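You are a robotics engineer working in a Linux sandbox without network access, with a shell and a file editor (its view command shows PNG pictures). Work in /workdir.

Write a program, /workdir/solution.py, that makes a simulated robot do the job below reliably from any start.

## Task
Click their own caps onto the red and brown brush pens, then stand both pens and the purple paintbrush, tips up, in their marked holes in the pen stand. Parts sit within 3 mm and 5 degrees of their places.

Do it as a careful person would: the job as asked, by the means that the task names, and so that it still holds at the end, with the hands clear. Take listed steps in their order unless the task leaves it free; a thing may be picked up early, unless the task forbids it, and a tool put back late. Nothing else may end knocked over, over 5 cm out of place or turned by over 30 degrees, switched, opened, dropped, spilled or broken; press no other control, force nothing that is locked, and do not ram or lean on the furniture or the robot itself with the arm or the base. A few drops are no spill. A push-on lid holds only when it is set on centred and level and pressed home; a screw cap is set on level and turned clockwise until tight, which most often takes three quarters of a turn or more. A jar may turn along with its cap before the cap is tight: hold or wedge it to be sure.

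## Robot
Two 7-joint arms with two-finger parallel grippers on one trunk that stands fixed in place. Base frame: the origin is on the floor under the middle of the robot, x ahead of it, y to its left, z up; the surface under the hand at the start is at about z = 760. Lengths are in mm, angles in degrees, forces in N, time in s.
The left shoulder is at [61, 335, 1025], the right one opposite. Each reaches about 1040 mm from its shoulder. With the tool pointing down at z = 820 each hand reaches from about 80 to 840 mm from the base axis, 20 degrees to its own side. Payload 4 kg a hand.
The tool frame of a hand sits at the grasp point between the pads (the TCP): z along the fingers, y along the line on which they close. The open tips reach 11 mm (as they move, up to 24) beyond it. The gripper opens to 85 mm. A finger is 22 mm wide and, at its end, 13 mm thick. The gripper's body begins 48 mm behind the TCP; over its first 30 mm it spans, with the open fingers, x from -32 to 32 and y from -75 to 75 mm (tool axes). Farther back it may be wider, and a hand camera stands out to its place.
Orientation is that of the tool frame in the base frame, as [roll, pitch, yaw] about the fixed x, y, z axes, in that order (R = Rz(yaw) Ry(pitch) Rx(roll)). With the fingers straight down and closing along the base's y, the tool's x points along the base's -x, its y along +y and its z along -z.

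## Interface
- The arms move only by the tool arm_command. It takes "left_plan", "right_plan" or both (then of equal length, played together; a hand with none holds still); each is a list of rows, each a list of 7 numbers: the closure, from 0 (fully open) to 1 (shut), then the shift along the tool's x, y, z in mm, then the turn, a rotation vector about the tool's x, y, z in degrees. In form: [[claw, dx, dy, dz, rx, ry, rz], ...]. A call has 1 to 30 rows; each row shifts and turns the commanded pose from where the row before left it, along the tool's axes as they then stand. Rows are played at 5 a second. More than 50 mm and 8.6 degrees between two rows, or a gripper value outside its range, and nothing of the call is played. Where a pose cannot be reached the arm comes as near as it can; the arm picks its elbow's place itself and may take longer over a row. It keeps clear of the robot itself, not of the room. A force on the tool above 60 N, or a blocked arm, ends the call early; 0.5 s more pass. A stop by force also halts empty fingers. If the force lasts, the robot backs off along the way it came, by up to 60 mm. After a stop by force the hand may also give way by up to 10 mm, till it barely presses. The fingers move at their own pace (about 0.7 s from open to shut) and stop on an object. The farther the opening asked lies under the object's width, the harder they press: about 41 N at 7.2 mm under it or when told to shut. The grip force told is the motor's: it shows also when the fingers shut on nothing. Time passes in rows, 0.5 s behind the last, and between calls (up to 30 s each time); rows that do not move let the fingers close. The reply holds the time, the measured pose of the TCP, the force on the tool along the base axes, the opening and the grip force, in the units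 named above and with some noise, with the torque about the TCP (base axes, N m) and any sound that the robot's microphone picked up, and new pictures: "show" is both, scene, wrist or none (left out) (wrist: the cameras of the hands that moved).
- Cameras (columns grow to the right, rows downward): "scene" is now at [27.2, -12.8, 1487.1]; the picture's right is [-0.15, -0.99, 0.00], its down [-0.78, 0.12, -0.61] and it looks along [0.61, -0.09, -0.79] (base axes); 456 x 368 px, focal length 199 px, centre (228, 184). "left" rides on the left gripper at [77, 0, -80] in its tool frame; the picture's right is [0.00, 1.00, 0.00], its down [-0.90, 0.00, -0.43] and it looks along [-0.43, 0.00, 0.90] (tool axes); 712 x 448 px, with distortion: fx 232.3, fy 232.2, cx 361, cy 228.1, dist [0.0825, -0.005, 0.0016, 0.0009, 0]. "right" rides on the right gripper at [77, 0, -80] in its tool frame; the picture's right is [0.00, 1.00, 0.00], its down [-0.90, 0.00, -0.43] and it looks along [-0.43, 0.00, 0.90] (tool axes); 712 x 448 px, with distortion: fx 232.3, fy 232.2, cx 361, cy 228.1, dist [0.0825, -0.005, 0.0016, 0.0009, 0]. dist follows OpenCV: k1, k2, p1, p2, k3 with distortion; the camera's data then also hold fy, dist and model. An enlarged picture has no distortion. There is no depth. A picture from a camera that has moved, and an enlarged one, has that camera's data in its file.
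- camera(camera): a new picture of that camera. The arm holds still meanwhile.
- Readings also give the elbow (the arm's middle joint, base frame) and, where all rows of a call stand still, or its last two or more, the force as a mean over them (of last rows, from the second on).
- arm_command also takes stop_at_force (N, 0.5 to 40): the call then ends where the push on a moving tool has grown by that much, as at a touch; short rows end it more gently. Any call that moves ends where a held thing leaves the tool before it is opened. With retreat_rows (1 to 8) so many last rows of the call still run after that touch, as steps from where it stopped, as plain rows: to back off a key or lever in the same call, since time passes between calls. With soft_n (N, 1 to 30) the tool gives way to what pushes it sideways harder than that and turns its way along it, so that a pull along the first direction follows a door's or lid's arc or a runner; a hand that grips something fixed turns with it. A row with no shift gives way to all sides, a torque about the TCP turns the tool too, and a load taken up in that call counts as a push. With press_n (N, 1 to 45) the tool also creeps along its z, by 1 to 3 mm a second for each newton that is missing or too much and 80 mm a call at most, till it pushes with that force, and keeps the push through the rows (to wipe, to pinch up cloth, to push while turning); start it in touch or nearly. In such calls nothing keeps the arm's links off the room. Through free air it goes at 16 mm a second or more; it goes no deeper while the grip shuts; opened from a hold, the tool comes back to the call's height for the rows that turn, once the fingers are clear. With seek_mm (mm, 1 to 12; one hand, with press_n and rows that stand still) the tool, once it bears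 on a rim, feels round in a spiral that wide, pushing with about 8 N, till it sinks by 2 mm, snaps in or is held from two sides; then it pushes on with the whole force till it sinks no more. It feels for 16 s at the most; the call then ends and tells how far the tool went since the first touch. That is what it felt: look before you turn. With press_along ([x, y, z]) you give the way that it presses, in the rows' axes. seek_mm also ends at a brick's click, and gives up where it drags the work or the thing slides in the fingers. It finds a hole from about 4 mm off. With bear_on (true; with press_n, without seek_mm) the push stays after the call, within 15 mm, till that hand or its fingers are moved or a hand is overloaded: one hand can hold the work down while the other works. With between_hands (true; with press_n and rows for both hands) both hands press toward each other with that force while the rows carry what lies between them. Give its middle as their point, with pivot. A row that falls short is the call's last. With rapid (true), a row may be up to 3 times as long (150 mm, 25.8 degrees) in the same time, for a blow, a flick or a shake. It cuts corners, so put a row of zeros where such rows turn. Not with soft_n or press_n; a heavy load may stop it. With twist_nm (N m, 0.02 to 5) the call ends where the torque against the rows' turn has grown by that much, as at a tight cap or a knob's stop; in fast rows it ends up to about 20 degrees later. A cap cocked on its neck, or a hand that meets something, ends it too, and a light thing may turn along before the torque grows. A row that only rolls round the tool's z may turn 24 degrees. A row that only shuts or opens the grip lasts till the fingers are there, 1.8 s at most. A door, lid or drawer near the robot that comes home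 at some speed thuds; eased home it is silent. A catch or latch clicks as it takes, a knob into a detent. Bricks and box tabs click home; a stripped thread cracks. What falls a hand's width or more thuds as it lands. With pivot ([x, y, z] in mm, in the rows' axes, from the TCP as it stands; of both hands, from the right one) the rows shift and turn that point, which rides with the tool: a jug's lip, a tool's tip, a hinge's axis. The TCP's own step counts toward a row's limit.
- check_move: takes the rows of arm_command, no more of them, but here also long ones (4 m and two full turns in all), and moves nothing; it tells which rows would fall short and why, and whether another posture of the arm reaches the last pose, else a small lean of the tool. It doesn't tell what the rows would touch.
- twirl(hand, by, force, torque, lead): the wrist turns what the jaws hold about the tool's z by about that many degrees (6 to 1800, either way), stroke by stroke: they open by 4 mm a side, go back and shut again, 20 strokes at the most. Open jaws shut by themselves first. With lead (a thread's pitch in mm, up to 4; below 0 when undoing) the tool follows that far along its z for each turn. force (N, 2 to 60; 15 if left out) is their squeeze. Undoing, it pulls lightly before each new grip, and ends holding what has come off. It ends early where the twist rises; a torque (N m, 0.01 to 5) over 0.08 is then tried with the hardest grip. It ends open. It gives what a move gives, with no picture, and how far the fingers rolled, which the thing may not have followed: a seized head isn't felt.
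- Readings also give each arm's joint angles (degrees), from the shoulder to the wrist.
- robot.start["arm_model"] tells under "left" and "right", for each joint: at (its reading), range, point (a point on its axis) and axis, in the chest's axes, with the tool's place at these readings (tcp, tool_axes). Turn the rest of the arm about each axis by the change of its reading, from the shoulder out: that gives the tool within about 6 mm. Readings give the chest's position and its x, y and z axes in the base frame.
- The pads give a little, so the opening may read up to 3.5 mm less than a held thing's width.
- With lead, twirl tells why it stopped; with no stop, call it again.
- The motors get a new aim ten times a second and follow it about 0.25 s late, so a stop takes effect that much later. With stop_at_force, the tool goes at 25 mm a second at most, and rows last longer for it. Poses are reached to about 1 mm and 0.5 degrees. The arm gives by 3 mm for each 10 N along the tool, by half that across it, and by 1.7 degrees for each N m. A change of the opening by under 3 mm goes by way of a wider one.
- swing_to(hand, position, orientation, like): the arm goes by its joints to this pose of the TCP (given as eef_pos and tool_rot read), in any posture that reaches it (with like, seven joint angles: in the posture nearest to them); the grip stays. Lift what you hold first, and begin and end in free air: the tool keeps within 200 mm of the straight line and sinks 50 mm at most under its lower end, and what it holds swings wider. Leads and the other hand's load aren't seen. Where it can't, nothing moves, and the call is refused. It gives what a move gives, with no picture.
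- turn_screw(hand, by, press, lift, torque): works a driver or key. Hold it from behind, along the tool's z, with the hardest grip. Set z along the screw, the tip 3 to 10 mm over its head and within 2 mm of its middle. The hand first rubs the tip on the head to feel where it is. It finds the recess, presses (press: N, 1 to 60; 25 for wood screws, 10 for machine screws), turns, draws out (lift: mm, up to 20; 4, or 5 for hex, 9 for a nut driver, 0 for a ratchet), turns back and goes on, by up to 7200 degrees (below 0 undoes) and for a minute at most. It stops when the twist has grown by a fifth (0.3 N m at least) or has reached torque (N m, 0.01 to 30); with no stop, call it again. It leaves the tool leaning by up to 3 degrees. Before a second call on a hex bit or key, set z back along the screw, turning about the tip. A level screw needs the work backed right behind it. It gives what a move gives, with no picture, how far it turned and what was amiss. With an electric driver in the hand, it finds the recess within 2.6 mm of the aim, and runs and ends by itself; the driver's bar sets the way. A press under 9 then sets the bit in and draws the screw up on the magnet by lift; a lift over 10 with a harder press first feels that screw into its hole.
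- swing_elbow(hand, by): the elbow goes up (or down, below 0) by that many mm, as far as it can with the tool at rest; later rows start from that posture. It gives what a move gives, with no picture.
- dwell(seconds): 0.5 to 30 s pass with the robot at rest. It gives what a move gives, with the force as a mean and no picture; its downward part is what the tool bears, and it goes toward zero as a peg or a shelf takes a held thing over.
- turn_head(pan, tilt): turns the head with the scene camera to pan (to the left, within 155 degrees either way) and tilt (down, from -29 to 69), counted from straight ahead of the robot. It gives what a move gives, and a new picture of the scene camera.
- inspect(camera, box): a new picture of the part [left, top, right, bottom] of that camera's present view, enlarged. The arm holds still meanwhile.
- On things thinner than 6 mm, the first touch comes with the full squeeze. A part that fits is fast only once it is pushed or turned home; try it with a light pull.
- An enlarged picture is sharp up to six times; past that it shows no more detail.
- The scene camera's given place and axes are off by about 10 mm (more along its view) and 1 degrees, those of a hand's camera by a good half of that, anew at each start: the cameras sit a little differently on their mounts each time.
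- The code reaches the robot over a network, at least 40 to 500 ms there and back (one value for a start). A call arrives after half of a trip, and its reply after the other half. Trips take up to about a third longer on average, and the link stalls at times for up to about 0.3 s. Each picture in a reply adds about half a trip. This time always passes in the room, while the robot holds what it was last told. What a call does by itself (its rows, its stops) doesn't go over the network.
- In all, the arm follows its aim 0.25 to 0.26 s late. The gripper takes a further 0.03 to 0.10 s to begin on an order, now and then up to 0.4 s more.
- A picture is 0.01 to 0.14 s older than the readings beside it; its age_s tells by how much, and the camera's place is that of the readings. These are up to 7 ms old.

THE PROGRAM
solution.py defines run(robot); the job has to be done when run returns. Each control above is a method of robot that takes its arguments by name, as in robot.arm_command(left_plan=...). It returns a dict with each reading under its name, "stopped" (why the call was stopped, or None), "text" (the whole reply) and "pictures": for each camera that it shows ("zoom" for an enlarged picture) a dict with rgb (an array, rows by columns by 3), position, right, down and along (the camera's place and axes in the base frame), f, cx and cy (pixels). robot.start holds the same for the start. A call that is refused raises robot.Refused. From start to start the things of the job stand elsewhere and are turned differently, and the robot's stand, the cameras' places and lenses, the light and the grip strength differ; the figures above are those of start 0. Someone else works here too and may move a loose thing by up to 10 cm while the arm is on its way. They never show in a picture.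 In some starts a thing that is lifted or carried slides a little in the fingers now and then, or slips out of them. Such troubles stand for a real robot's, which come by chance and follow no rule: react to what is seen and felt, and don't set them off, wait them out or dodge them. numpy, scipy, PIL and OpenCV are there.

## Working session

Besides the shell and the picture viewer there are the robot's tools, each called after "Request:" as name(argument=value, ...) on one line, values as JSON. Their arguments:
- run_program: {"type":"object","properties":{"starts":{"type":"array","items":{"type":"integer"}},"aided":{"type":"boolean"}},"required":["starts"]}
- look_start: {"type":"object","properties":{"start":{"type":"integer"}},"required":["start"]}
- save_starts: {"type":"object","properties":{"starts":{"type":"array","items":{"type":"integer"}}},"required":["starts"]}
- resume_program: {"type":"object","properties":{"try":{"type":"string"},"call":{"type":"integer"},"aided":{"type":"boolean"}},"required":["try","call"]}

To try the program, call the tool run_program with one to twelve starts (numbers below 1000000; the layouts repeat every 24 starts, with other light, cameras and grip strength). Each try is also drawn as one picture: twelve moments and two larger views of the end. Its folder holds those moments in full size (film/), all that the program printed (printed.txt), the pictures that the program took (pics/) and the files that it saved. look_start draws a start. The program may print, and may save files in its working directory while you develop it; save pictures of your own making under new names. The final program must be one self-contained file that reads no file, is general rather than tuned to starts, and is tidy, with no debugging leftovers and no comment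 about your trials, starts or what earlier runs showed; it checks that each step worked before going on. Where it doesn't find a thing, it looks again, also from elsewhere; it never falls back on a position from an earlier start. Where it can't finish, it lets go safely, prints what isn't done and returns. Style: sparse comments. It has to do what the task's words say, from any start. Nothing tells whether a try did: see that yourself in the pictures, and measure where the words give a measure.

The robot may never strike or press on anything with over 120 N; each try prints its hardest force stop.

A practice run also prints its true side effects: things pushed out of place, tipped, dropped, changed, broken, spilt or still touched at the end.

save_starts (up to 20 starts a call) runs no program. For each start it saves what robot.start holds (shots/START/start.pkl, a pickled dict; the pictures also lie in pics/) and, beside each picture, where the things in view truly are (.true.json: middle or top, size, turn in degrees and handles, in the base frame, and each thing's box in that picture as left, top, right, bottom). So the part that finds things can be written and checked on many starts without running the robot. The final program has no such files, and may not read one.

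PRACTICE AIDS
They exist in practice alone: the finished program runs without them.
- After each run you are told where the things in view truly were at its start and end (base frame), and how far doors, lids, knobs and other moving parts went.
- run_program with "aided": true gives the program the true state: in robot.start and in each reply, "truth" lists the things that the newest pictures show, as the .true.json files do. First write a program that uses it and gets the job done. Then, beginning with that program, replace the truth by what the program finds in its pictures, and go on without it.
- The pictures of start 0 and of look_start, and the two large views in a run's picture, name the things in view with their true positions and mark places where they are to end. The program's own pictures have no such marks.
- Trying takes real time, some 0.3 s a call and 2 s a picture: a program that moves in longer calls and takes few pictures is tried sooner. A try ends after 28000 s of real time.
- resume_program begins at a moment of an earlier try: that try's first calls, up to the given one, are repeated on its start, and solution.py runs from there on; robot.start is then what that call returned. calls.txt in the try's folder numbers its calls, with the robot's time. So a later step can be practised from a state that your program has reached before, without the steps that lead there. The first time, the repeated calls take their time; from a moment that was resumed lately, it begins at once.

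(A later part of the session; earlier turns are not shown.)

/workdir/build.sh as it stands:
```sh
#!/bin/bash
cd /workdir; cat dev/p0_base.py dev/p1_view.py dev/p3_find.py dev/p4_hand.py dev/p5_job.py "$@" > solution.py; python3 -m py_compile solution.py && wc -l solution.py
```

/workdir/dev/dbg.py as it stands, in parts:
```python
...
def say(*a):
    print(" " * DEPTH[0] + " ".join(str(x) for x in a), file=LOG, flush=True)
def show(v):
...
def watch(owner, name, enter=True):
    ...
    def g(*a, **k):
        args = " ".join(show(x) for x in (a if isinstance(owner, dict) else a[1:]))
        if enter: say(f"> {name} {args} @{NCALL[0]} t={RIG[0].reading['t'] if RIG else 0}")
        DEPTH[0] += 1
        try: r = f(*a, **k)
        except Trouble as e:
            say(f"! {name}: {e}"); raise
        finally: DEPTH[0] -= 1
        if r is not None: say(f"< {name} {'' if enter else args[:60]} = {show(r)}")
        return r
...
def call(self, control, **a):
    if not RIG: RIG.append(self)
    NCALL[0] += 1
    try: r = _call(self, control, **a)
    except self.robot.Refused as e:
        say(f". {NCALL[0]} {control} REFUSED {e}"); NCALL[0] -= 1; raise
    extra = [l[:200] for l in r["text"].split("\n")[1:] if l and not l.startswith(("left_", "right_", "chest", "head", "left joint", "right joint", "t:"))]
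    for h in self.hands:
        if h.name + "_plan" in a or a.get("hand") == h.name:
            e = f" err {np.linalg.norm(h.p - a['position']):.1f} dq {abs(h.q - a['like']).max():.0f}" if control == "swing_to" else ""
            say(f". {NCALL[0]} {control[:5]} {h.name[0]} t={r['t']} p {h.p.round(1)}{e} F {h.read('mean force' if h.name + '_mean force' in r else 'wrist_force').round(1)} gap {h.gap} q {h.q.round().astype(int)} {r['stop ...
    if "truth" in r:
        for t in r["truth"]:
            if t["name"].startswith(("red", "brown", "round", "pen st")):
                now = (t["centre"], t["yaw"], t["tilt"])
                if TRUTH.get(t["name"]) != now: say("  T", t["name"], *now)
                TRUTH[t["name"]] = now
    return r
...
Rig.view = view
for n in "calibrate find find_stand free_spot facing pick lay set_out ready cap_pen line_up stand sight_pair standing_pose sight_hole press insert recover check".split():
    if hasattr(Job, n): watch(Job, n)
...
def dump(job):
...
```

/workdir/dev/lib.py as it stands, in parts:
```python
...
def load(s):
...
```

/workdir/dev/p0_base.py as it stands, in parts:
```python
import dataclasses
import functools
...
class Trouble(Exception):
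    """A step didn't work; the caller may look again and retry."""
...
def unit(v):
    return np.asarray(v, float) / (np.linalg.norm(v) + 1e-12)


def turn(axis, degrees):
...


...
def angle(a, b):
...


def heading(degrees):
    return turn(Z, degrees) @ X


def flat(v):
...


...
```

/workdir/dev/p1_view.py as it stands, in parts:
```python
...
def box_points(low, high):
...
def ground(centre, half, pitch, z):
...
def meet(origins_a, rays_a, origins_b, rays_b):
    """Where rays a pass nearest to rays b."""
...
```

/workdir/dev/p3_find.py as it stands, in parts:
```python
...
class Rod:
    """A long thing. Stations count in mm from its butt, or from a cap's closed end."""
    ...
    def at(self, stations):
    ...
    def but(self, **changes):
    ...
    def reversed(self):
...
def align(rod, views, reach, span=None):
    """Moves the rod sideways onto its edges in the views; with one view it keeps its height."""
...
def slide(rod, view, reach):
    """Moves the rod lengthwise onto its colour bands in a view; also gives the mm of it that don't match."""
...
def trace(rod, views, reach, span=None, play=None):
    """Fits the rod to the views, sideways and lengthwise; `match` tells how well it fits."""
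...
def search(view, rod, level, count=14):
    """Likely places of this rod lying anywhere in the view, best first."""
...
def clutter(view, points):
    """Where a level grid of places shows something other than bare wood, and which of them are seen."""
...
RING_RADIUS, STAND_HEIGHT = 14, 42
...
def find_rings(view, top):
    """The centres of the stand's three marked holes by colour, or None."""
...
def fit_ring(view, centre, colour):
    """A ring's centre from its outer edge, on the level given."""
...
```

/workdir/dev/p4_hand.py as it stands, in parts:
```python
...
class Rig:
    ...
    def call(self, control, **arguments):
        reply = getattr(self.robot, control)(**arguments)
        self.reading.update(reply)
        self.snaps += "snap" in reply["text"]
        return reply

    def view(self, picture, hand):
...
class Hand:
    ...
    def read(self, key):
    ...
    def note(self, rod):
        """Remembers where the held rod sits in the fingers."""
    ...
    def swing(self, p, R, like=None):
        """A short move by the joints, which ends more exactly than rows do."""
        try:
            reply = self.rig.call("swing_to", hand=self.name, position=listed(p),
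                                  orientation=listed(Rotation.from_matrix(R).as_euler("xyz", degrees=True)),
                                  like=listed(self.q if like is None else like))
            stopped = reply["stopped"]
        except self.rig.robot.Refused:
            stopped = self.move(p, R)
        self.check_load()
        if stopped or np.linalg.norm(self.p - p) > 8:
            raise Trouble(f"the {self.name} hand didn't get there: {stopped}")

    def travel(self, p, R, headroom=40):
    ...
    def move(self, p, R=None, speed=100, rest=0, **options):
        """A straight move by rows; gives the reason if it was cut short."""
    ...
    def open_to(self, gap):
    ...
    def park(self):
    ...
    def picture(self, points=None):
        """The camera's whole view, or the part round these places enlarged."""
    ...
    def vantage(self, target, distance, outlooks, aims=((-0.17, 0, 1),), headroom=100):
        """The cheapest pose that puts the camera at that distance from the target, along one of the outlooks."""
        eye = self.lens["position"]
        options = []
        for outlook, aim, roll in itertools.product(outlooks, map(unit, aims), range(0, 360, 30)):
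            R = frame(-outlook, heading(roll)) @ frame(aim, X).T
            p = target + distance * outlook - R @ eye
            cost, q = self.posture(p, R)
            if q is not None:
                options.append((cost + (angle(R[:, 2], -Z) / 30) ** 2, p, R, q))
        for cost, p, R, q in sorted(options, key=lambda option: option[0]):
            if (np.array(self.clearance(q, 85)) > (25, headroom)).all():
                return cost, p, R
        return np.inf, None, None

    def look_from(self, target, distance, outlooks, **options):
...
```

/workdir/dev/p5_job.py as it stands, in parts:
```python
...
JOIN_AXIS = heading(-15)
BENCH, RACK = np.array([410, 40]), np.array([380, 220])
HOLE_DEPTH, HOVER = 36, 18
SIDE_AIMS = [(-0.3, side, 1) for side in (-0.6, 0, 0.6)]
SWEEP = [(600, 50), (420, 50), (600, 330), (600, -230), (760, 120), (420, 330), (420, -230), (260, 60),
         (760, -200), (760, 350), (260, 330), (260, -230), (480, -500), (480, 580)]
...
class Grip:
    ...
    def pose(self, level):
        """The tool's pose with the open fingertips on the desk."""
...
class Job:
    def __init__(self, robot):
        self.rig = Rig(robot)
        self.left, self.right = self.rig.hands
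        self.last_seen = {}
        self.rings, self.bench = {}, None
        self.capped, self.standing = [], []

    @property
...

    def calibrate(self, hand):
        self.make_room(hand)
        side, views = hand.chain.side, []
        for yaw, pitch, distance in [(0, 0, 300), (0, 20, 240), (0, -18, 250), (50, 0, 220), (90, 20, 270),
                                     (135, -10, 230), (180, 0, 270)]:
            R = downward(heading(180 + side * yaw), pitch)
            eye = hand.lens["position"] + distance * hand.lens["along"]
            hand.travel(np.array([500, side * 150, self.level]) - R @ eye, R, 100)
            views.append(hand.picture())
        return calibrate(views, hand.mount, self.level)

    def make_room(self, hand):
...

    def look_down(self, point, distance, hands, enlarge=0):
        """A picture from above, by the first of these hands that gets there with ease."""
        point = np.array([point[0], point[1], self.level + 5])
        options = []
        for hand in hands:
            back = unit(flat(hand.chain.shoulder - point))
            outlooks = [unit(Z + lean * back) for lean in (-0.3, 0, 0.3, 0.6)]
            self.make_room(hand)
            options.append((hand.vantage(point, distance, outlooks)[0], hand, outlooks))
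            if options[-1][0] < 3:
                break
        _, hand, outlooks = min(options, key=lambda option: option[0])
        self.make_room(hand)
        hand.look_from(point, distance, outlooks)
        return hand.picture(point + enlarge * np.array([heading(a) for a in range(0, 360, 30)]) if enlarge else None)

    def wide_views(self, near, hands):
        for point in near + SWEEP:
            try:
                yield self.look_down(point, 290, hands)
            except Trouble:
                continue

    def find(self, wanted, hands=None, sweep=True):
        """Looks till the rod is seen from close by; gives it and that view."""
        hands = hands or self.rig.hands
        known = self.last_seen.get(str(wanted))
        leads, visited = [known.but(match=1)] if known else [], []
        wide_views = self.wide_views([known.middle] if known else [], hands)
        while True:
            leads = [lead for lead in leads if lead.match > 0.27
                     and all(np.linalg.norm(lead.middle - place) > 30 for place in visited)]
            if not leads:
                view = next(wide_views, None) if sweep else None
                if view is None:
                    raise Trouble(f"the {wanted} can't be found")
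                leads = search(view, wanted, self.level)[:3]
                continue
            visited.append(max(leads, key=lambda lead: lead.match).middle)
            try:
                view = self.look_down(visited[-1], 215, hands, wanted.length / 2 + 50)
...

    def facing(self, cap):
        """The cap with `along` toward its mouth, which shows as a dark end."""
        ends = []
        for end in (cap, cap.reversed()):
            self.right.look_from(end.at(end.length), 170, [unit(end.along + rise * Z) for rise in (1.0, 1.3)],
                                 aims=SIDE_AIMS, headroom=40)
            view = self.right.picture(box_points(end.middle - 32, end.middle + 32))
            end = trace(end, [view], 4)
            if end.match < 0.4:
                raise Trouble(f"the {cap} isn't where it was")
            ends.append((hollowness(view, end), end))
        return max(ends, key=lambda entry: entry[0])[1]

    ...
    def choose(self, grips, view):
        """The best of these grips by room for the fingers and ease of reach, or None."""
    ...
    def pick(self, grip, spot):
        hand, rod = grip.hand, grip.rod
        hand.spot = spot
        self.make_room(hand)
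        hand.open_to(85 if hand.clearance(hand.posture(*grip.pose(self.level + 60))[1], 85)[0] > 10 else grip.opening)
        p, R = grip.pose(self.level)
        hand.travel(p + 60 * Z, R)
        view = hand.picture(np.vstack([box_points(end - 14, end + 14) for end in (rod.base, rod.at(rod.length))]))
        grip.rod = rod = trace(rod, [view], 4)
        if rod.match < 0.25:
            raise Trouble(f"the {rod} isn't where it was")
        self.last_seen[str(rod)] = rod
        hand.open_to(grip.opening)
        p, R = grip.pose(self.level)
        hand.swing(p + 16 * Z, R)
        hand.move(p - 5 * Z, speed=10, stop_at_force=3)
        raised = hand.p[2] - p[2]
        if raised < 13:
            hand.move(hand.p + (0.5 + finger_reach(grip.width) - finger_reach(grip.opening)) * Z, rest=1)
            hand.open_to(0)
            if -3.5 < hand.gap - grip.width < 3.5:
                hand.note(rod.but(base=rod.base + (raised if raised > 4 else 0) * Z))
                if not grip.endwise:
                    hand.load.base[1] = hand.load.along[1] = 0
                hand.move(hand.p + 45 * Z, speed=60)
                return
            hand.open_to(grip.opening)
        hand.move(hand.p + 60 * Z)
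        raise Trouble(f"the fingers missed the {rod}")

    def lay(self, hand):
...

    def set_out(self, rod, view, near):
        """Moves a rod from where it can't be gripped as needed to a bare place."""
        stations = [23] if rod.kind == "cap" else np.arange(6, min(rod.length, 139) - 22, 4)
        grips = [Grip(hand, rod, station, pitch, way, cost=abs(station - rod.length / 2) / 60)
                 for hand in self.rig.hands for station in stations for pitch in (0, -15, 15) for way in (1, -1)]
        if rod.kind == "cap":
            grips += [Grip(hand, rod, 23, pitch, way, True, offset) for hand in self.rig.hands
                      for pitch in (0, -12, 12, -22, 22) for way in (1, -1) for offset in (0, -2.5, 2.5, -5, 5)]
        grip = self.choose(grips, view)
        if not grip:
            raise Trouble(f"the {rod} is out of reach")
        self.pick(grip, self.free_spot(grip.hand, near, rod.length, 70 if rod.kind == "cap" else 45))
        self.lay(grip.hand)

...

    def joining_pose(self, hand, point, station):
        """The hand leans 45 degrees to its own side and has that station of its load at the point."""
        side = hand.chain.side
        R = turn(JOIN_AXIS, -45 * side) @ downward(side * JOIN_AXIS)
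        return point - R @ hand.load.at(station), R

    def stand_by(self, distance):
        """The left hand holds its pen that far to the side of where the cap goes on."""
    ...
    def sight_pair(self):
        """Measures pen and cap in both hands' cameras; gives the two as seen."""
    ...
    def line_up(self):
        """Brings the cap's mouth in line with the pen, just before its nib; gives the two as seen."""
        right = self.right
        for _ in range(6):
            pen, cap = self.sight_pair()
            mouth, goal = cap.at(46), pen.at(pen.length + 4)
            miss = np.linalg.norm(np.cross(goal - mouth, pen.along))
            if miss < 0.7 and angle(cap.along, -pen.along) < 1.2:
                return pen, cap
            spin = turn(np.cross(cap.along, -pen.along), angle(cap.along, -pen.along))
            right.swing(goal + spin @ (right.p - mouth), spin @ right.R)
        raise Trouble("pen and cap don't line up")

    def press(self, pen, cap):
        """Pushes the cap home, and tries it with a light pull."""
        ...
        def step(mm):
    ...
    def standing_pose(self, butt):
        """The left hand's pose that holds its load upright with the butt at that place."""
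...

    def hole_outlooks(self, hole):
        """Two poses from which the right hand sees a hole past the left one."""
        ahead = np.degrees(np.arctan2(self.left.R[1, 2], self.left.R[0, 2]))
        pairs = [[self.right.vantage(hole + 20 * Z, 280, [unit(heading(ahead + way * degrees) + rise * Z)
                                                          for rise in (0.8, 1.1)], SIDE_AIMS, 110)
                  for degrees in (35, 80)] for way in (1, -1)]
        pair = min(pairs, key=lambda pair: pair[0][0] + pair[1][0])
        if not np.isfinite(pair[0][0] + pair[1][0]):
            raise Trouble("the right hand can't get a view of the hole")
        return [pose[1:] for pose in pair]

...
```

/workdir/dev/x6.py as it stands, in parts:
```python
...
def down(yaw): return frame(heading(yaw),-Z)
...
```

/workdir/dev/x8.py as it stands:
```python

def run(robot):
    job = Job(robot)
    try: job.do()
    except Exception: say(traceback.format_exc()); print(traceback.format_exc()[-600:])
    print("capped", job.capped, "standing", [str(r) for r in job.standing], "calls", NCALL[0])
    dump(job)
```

```bash
cd /workdir; export OMP_NUM_THREADS=1 OPENBLAS_NUM_THREADS=1; python3 - <<'EOF'
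p='dev/p4_hand.py'; s=open(p).read()
s=s.replace('''        reply = getattr(self.robot, control)(**arguments)
''','''        try:
            reply = getattr(self.robot, control)(**arguments)
        except self.robot.Refused as refusal:
            raise Trouble(f"{control} was refused: {refusal}") from None
''')
s=s.replace('''        except self.rig.robot.Refused:
            stopped = self.move(p, R)''','''        except Trouble:
            stopped = self.move(p, R, stop_at_force=10)''')
s=s.replace('''        """The cheapest pose that puts the camera at that distance from the target, along one of the outlooks."""''',
'''        """The cheapest pose with the camera that far from the target, along one of the outlooks (the best first)."""''')
s=s.replace('''        for outlook, aim, roll in itertools.product(outlooks, map(unit, aims), range(0, 360, 30)):''',
'''        for (rank, outlook), aim, roll in itertools.product(enumerate(outlooks), map(unit, aims), range(0, 360, 30)):''')
s=s.replace('''options.append((cost + (angle(R[:, 2], -Z) / 30) ** 2, p, R, q))''','''options.append((cost + rank / 2 + (angle(R[:, 2], -Z) / 30) ** 2, p, R, q))''')
open(p,'w').write(s)

p='dev/p5_job.py'; s=open(p).read()
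s=s.replace('HOLE_DEPTH, HOVER = 36, 18','HOLE_DEPTH, HOVER = 32, 30')
s=s.replace('''        self.capped, self.standing = [], []
''','''        self.capped, self.filled, self.standing = set(), set(), set()
''')
a=s.index('    def look_down(self'); b=s.index('    def facing(self')
s=s[:a]+'''    def look_down(self, point, distance, hands, enlarge=0):
        """A picture from above, by the first empty one of these hands that gets there with ease."""
        point = np.array([point[0], point[1], self.level + 5])
        options = []
        for hand in hands:
            if not hand.load and all(cost > 3 for cost, *_ in options):
                back = unit(flat(hand.chain.shoulder - point))
                outlooks = [unit(Z + lean * back) for lean in (0, 0.3, -0.3, 0.6)]
                self.make_room(hand)
                options.append((hand.vantage(point, distance, outlooks)[0], hand, outlooks))
        _, hand, outlooks = min(options, key=lambda option: option[0])
        self.make_room(hand)
        hand.look_from(point, distance, outlooks)
        return hand.picture(point + enlarge * np.array([heading(a) for a in range(0, 360, 30)]) if enlarge else None)

    def wide_views(self, near, hands):
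        for point in near + SWEEP:
            try:
                yield self.look_down(point, 290, hands)
            except Trouble:
                continue

    def find(self, wanted, hands=None):
        """Looks till the rod is seen from close by; gives it and that view."""
        hands = hands or self.rig.hands
        known = self.last_seen.get(str(wanted))
        leads, visited, bar = [known.but(match=1)] if known else [], [], 0.5
        wide_views = self.wide_views([known.middle] if known else [], hands)
        while True:
            leads = [lead for lead in leads if all(np.linalg.norm(lead.middle - place) > 30 for place in visited)]
            lead = max(leads, key=lambda lead: lead.match, default=None)
            if lead is None or lead.match < bar:
                view = next(wide_views, None)
                if view is None:
                    raise Trouble(f"the {wanted} can't be found")
                leads += search(view, wanted, self.level)[:5]
                bar = max(0.7 * bar, 0.1 + len(visited) / 100)
                continue
            visited.append(lead.middle)
            try:
                view = self.look_down(lead.middle, 215, hands, wanted.length / 2 + 50)
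            except Trouble:
                continue
            fits = search(view, wanted, self.level)
            if fits and fits[0].match > 0.62:
                self.last_seen[str(wanted)] = fits[0]
                return fits[0], view
            leads += fits[:1]

    def find_stand(self):
        near = [self.rings["brown"]] if self.rings else [(420, -230)]
        for view in self.wide_views(near, [self.right, self.left]):
            rings = find_rings(view, self.level + STAND_HEIGHT)
            if rings:
                self.rings = {colour: fit_ring(view, centre, colour) for colour, centre in rings.items()}
                return self.note_stand()
        raise Trouble("the pen stand can't be found")

    def row(self):
        """The middle of the row of holes and its direction, away from the left arm."""
        near, middle, far = sorted(self.rings.values(), key=lambda ring: np.linalg.norm(ring - self.left.chain.shoulder))
        a, b = max(itertools.combinations((near, middle, far), 2), key=lambda pair: np.linalg.norm(pair[0] - pair[1]))
        return (a + b) / 2, unit(b - a)

    def note_stand(self):
        middle, row = self.row()
        balls = [[*(middle + s * row + t * np.cross(Z, row) - 15 * Z), 18] for s in range(-52, 53, 13) for t in (-14, 14)]
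        balls += [[*(self.rings[colour] + h * Z), 9] for colour in self.filled
                  for h in np.linspace(0, UPRIGHT[colour].length - HOLE_DEPTH - 5, 14)]
        self.rig.obstacles = np.array(balls)

    def free_spot(self, rod, near, margin):
        """Where the rod's middle can lie on bare desk, along the joining axis and as near to that place as can be."""
        view = self.look_down((400, near[1]), 280, self.rig.hands)
        pitch = 2
        grid = ground((400, near[1]), 300, pitch, self.level)
        things, seen = clutter(view, grid)
        itself = rod.at(np.clip((grid - rod.base) @ rod.along, 0, rod.length))
        things &= np.linalg.norm(grid - itself, axis=-1) > 16
        taken = ndimage.binary_opening(things, np.ones((2, 2))) | ~seen
        for ball in self.rig.obstacles:
            taken |= np.linalg.norm(grid[..., :2] - ball[:2], axis=-1) < 60
        room = ndimage.distance_transform_edt(~taken) * pitch
        room = np.min([ndimage.shift(room, s * JOIN_AXIS[1::-1] / pitch, order=0)
                       for s in np.linspace(-rod.length / 2, rod.length / 2, 7)], 0)
        cost = np.linalg.norm((grid[..., :2] - near) * [2, 1], axis=-1) + 12 * np.maximum(margin - room, 0)
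        cost[room < 28] = np.inf
        if not np.isfinite(cost.min()):
            raise Trouble("no bare place on the desk")
        return grid.reshape(-1, 3)[cost.argmin()]

'''+s[b:]
s=s.replace('''        grip.rod = rod = trace(rod, [view], 4)
        if rod.match < 0.25:''','''        grip.rod = rod = trace(rod, [view], 4, play=20)
        if rod.match < 0.3:''')
a=s.index('    def set_out(self'); b=s.index('    def joining_pose')
s=s[:a]+'''    def set_out(self, rod, view, spot):
        """Moves a rod from where it can't be gripped as needed to a bare place."""
        stations = [23] if rod.kind == "cap" else np.arange(6, min(rod.length, 139) - 22, 4)
        grips = [Grip(hand, rod, station, pitch, way, cost=abs(station - rod.length / 2) / 60)
                 for hand in self.rig.hands for station in stations for pitch in (0, -15, 15) for way in (1, -1)]
        if rod.kind == "cap":
            grips += [Grip(hand, rod, 23, pitch, way, True, offset) for hand in self.rig.hands
                      for pitch in (0, -12, 12, -22, 22) for way in (1, -1) for offset in (0, -2.5, 2.5, -5, 5)]
        grip = self.choose(grips, view)
        if not grip:
            raise Trouble(f"the {rod} is out of reach")
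        self.pick(grip, spot)
        self.lay(grip.hand)

    def ready(self, wanted, stations, best, pitch=0):
        """Finds a rod and sees to it that the left hand can grip it at one of the stations.

        Gives that grip and a bare place for putting the rod down.
        """
        for _ in range(3):
            rod, view = self.find(wanted)
            spot = self.free_spot(rod, RACK, 45)
            grip = self.choose([Grip(self.left, rod, station, pitch, cost=abs(station - best) / 12)
                                for station in stations], view)
            if grip and grip.crowding < 25 and grip.cost < 8:
                return grip, spot
            self.set_out(rod, view, spot)
        raise Trouble(f"the {wanted} can't be gripped")

    # capping

    def ready_cap(self, colour):
        """Brings a cap to a bare place where both hands can work; gives it, with its mouth known."""
        spot, hands = None, self.rig.hands
        for _ in range(4):
            cap, view = self.find(Rod("cap", colour), hands)
            spot = self.free_spot(cap, BENCH, 70) if spot is None else spot
            if np.linalg.norm(cap.middle - spot) < 25 and abs(cap.along @ JOIN_AXIS) > 0.85:
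                return self.facing(cap)
            self.set_out(cap, view, spot)
            hands = [self.right, self.left]
        raise Trouble(f"the {colour} cap doesn't stay in place")

    def cap_pen(self, colour):
        left, right = self.left, self.right
        grip, spot = self.ready(Rod("pen", colour), range(46, 64, 3), 58)
        cap = self.ready_cap(colour)
        self.bench = flat(cap.middle) + (self.level + 55) * Z
        self.pick(grip, spot)
        self.stand_by(230)
        self.pick(Grip(right, cap, 13), cap.middle)
        self.stand_by(120)
        right.travel(*self.joining_pose(right, self.bench + 50 * JOIN_AXIS, 46))
        self.stand_by(0)
        self.press(*self.line_up())
        left.load = left.load.but(kind="capped pen")
        self.capped.add(colour)
        right.open_to(45)
        right.move(right.p - 25 * right.R[:, 0] - 60 * right.R[:, 2])
        self.lay(left)

'''+s[b:]
s=s.replace('''        ends = []
        for end in (cap, cap.reversed()):
''','''        self.make_room(self.right)
        ends = []
        for end in (cap, cap.reversed()):
''')
s=s.replace('''        for _ in range(6):
            pen, cap = self.sight_pair()''','''        for leeway in np.linspace(0.6, 1.5, 7):
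            pen, cap = self.sight_pair()''').replace('''if miss < 0.7 and angle(cap.along, -pen.along) < 1.2:''','''if miss < leeway and angle(cap.along, -pen.along) < 1.8 * leeway:''')
a=s.index('    def hole_outlooks')
s=s[:a]+'''    def stand_outlooks(self, point):
        """Two poses from which the right hand sees that place on the stand, aslant to the row of holes."""
        row = self.row()[1]
        pairs = [[self.right.vantage(point + 25 * Z, 280, [unit(turn(Z, way * degrees) @ row + rise * Z)
                                                           for rise in (0.8, 1.1)], SIDE_AIMS, 110)
                  for degrees in (40, 85)] for way in (1, -1)]
        pair = min(pairs, key=lambda pair: pair[0][0] + pair[1][0])
        if not np.isfinite(pair[0][0] + pair[1][0]):
            raise Trouble("the right hand can't get a view of the stand")
        return [pose[1:] for pose in pair]

    def views_of(self, holes, poses):
        """Pictures of the holes and the room above them, from those poses of the right hand."""
        points = np.vstack([box_points(hole + [-24, -24, 0], hole + [24, 24, 100]) for hole in holes])
        views = []
        for p, R in sorted(poses, key=lambda pose: np.linalg.norm(pose[0] - self.right.p)):
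            self.right.travel(p, R, 110)
            views.append(self.right.picture(points))
        return views

    def sight_hole(self, poses):
        """Measures the held rod and its hole; gives the two as seen."""
        rod = self.left.held
        hole = self.rings[rod.colour]
        views = self.views_of([hole], poses)
        centres = [fit_ring(view, hole, rod.colour) for view in views]
        hole = meet(views[0].p, centres[0] - views[0].p, views[1].p, centres[1] - views[1].p)
        span = (2, -self.left.load.base @ self.left.load.along - 20)
        rod = align(rod, views, 10, span)
        rod = min((slide(rod, view, 18)[0] for view in views), key=lambda fit: np.linalg.norm(fit.base - rod.base))
        rod = align(rod, views, 1.6, span)
        if rod.match < 0.25:
            raise Trouble(f"the {rod} can't be made out over its hole")
        return rod, hole

    def insert(self, poses):
        """Lowers the held rod to the bottom of its hole."""
        left = self.left
        for leeway in np.linspace(2, 3.5, 7):
            rod, hole = self.sight_hole(poses)
            left.note(rod)
            lean, miss = angle(rod.along, Z), np.linalg.norm(flat(rod.base - hole))
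            spin = turn(np.cross(rod.along, Z), lean)
            p, R = hole + spin @ (left.p - rod.base), spin @ left.R
            if max(lean, miss) < leeway:
                left.swing(p + 4 * Z, R)
                left.move(left.p - (HOLE_DEPTH + 20) * Z, speed=10, stop_at_force=4)
                if p[2] - left.p[2] > HOLE_DEPTH / 2:
                    return
                left.move(left.p + HOVER * Z, speed=30)
            left.swing(p + HOVER * Z, R)
        raise Trouble(f"the {left.load} doesn't go into its hole")

    def let_stand(self, colour):
        """Opens by a little first, so that the rod settles between the fingers, and draws back."""
        left = self.left
        for more in (3.2, 16):
            left.open_to(left.gap + more)
        left.move(left.p - 60 * left.R[:, 2], speed=60)
        self.filled.add(colour)
        self.note_stand()

    def survey(self, colours, poses):
        """Looks which of these rods stand in their holes; gives those as seen."""
        views = self.views_of([self.rings[colour] for colour in colours], poses)
        rods = [align(UPRIGHT[colour].but(base=self.rings[colour] - HOLE_DEPTH * Z, along=Z), views, 6,
                      (HOLE_DEPTH + 15, HOLE_DEPTH + 75)) for colour in colours]
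        rods = [rod for rod in rods if rod.match > 0.35 and angle(rod.along, Z) < 5.5]
        self.standing = self.standing - set(colours) | {rod.colour for rod in rods}
        return rods

    def stand(self, colour):
        left = self.left
        self.pick(*self.ready(UPRIGHT[colour], range(58, 80, 3), 76, -20))
        self.filled.discard(colour)
        self.find_stand()
        left.travel(*self.standing_pose(self.rings[colour] + HOVER * Z))
        poses = self.stand_outlooks(self.rings[colour])
        for leeway in (1.5, 1.5, 2.5, 90):
            try:
                self.insert(poses)
            except Trouble:
                if left.load:
                    left.move(left.p + 45 * Z, speed=30)
                else:
                    self.let_stand(colour)
                raise
            p, gripped = left.p, left.held
            self.let_stand(colour)
            seen = self.survey([colour], poses)
            if not seen:
                raise Trouble(f"the {gripped} doesn't stand in its hole")
            if angle(seen[0].along, Z) < leeway:
                return
            self.take_again(seen[0].but(base=gripped.base), p)

    def take_again(self, rod, p):
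        """Lifts a leaning rod out of its hole, with the left hand that let go of it at that place."""
        left = self.left
        sideways = left.R[:, 1]
        rod = rod.but(along=unit(rod.along - (rod.along @ sideways) * sideways))
        left.move(p + (p[2] - rod.base[2]) * flat(rod.along), speed=40, stop_at_force=3)
        self.standing.discard(rod.colour)
        left.open_to(0)
        left.note(rod)
        left.move(left.p + (HOLE_DEPTH + HOVER) * rod.along, speed=20)
        self.filled.discard(rod.colour)
        self.note_stand()

    # the whole

    def recover(self, trouble):
        """Puts down what the hands hold."""
        for _ in range(4):
            if isinstance(trouble, Dropped):
                self.last_seen[str(trouble.rod)] = trouble.rod
            try:
                if self.left.load and self.right.load:
                    self.stand_by(230)
                for hand in (self.right, self.left):
                    if hand.load:
                        self.lay(hand)
                return
            except Trouble as further:
                trouble = further
        for hand in self.rig.hands:
            if hand.load:
                self.set_down(hand)

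    def set_down(self, hand):
        """The last resort: straight down till something touches."""
        with contextlib.suppress(Dropped):
            hand.move(hand.p - (hand.p[2] - self.level) * Z, speed=20, stop_at_force=3)
            self.last_seen[str(hand.load)] = hand.held
        hand.open_to(35)
        hand.move(hand.p + 60 * Z)

    def attempt(self, step, *arguments):
        try:
            step(*arguments)
            return True
        except Trouble as trouble:
            print("Setback:", trouble)
            self.recover(trouble)
            return False

    def insist(self, step):
        if not any(self.attempt(step) for _ in range(3)):
            raise Trouble("can't go on")

    def check_stand(self):
        self.left.park()
        self.find_stand()
        self.survey(sorted(self.filled), self.stand_outlooks(self.row()[0]))

    def do(self):
        self.insist(self.calibrate)
        self.insist(self.find_stand)
        for colour in 5 * ("red", "brown"):
            if colour not in self.capped:
                self.attempt(self.cap_pen, colour)
        wanted = sorted(self.capped | {"purple"}, key=lambda colour: -self.rings[colour] @ self.row()[1])
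        for _ in range(2):
            for colour in wanted:
                for _ in range(4):
                    if colour not in self.standing and not self.attempt(self.stand, colour) and colour in self.filled:
                        self.attempt(self.check_stand)
            if self.filled:
                self.attempt(self.check_stand)
            if self.standing == set(wanted):
                break

    def finish(self):
        self.recover(None)
        for hand in self.rig.hands:
            self.attempt(hand.park)
        undone = [f"cap the {colour} pen" for colour in ("red", "brown") if colour not in self.capped]
        undone += [f"stand the {rod} in its hole" for rod in UPRIGHT.values() if rod.colour not in self.standing]
        print("Not done: " + "; ".join(undone) if undone else "Both pens are capped, and all three stand in their holes.")


def run(robot):
    job = Job(robot)
    try:
        job.do()
    except (Trouble, ValueError, IndexError, cv2.error) as trouble:
        print("Giving up:", trouble)
    job.finish()
'''
s=s.replace('''    def calibrate(self, hand):
''','''    def calibrate(self):
        self.rig.level = np.mean([self.calibrate_camera(hand) for hand in (self.right, self.left)])

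    def calibrate_camera(self, hand):
''')
s=s.replace('''SIDE_AIMS =''','''UPRIGHT = {"red": Rod("capped pen", "red"), "brown": Rod("capped pen", "brown"), "purple": Rod("paintbrush", "purple")}
SIDE_AIMS =''')
s=s.replace('''        near, middle, far = sorted(self.rings.values(), key=lambda ring: np.linalg.norm(ring - self.left.chain.shoulder))
        a, b = max(itertools.combinations((near, middle, far), 2), key=lambda pair: np.linalg.norm(pair[0] - pair[1]))
''','''        rings = sorted(self.rings.values(), key=lambda ring: np.linalg.norm(ring - self.left.chain.shoulder))
        a, b = max(itertools.combinations(rings, 2), key=lambda pair: np.linalg.norm(pair[0] - pair[1]))
''')
open(p,'w').write(s)
p='dev/p0_base.py'; s=open(p).read(); s=s.replace('import dataclasses','import contextlib\nimport dataclasses'); open(p,'w').write(s)

p='dev/dbg.py'; s=open(p).read()
s=s.replace('ready cap_pen','ready ready_cap cap_pen').replace('recover check','recover survey take_again check_stand set_down')
s=s.replace('''    except self.robot.Refused as e:''','''    except Trouble as e:''')
s=s.replace('''        if r is not None: say(''','''        if name == "pick": say("< pick", show(a[1].rod), "gap", a[1].hand.gap)
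        if r is not None: say(''')
open(p,'w').write(s)
open('dev/x8.py','w').write('''
_do = Job.do
def do(self):
    JOB.append(self)
    try: _do(self)
    except Exception: say(traceback.format_exc()); print(traceback.format_exc()[-600:]); raise
JOB = []; Job.do = do; _run = run
def run(robot):
    try: _run(robot)
    finally: dump(JOB[0])
''')
EOF
./build.sh dev/dbg.py dev/x8.py
cat > dev/scan.py <<'EOF'
# things that moved while no hand was near / gripping
import re,sys,glob,numpy as np
for d in sorted(glob.glob(f'runs/{sys.argv[1]}_*')):
    last={};hands={}; n=0; since={}
    for l in open(d+'/log.txt'):
        m=re.match(r'\s*\. (\d+) \S+ (\w) t=\S+ p \[(.*?)\].* gap (\S+)',l)
        if m:
            n=int(m[1]); hands[m[2]]=(np.array(m[3].split(),float),float(m[4]))
            for k,c in last.items():
                if np.linalg.norm(hands[m[2]][0]-c)<110 and hands[m[2]][0][2]-c[2]<45: since[k]=True
        m=re.match(r'\s*T (.*) \[(.*)\] (\S+) (\S+)',l)
        if m:
            c=np.array(eval(m[2]))
            if m[1] in last and np.linalg.norm(c-last[m[1]])>3 and not since.get(m[1]): print(d[5:],n,m[1],last[m[1]],'->',c)
            last[m[1]]=c; since[m[1]]=any(np.linalg.norm(p-c)<130 and p[2]-c[2]<45 for p,g in hands.values())
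EOF
python3 dev/scan.py 011 | head
```

```text
1455 solution.py
011_start1 468 pen stand [ 450. -240.  781.] -> [ 443. -236.  781.]
011_start8 489 pen stand [ 400. -140.  781.] -> [400. -90. 791.]
011_start8 490 pen stand [400. -90. 791.] -> [409. -55. 798.]
011_start8 491 pen stand [409. -55. 798.] -> [409. -60. 781.]
011_start8 580 round paintbrush [ 427. -103.  864.] -> [425. -98. 863.]
```

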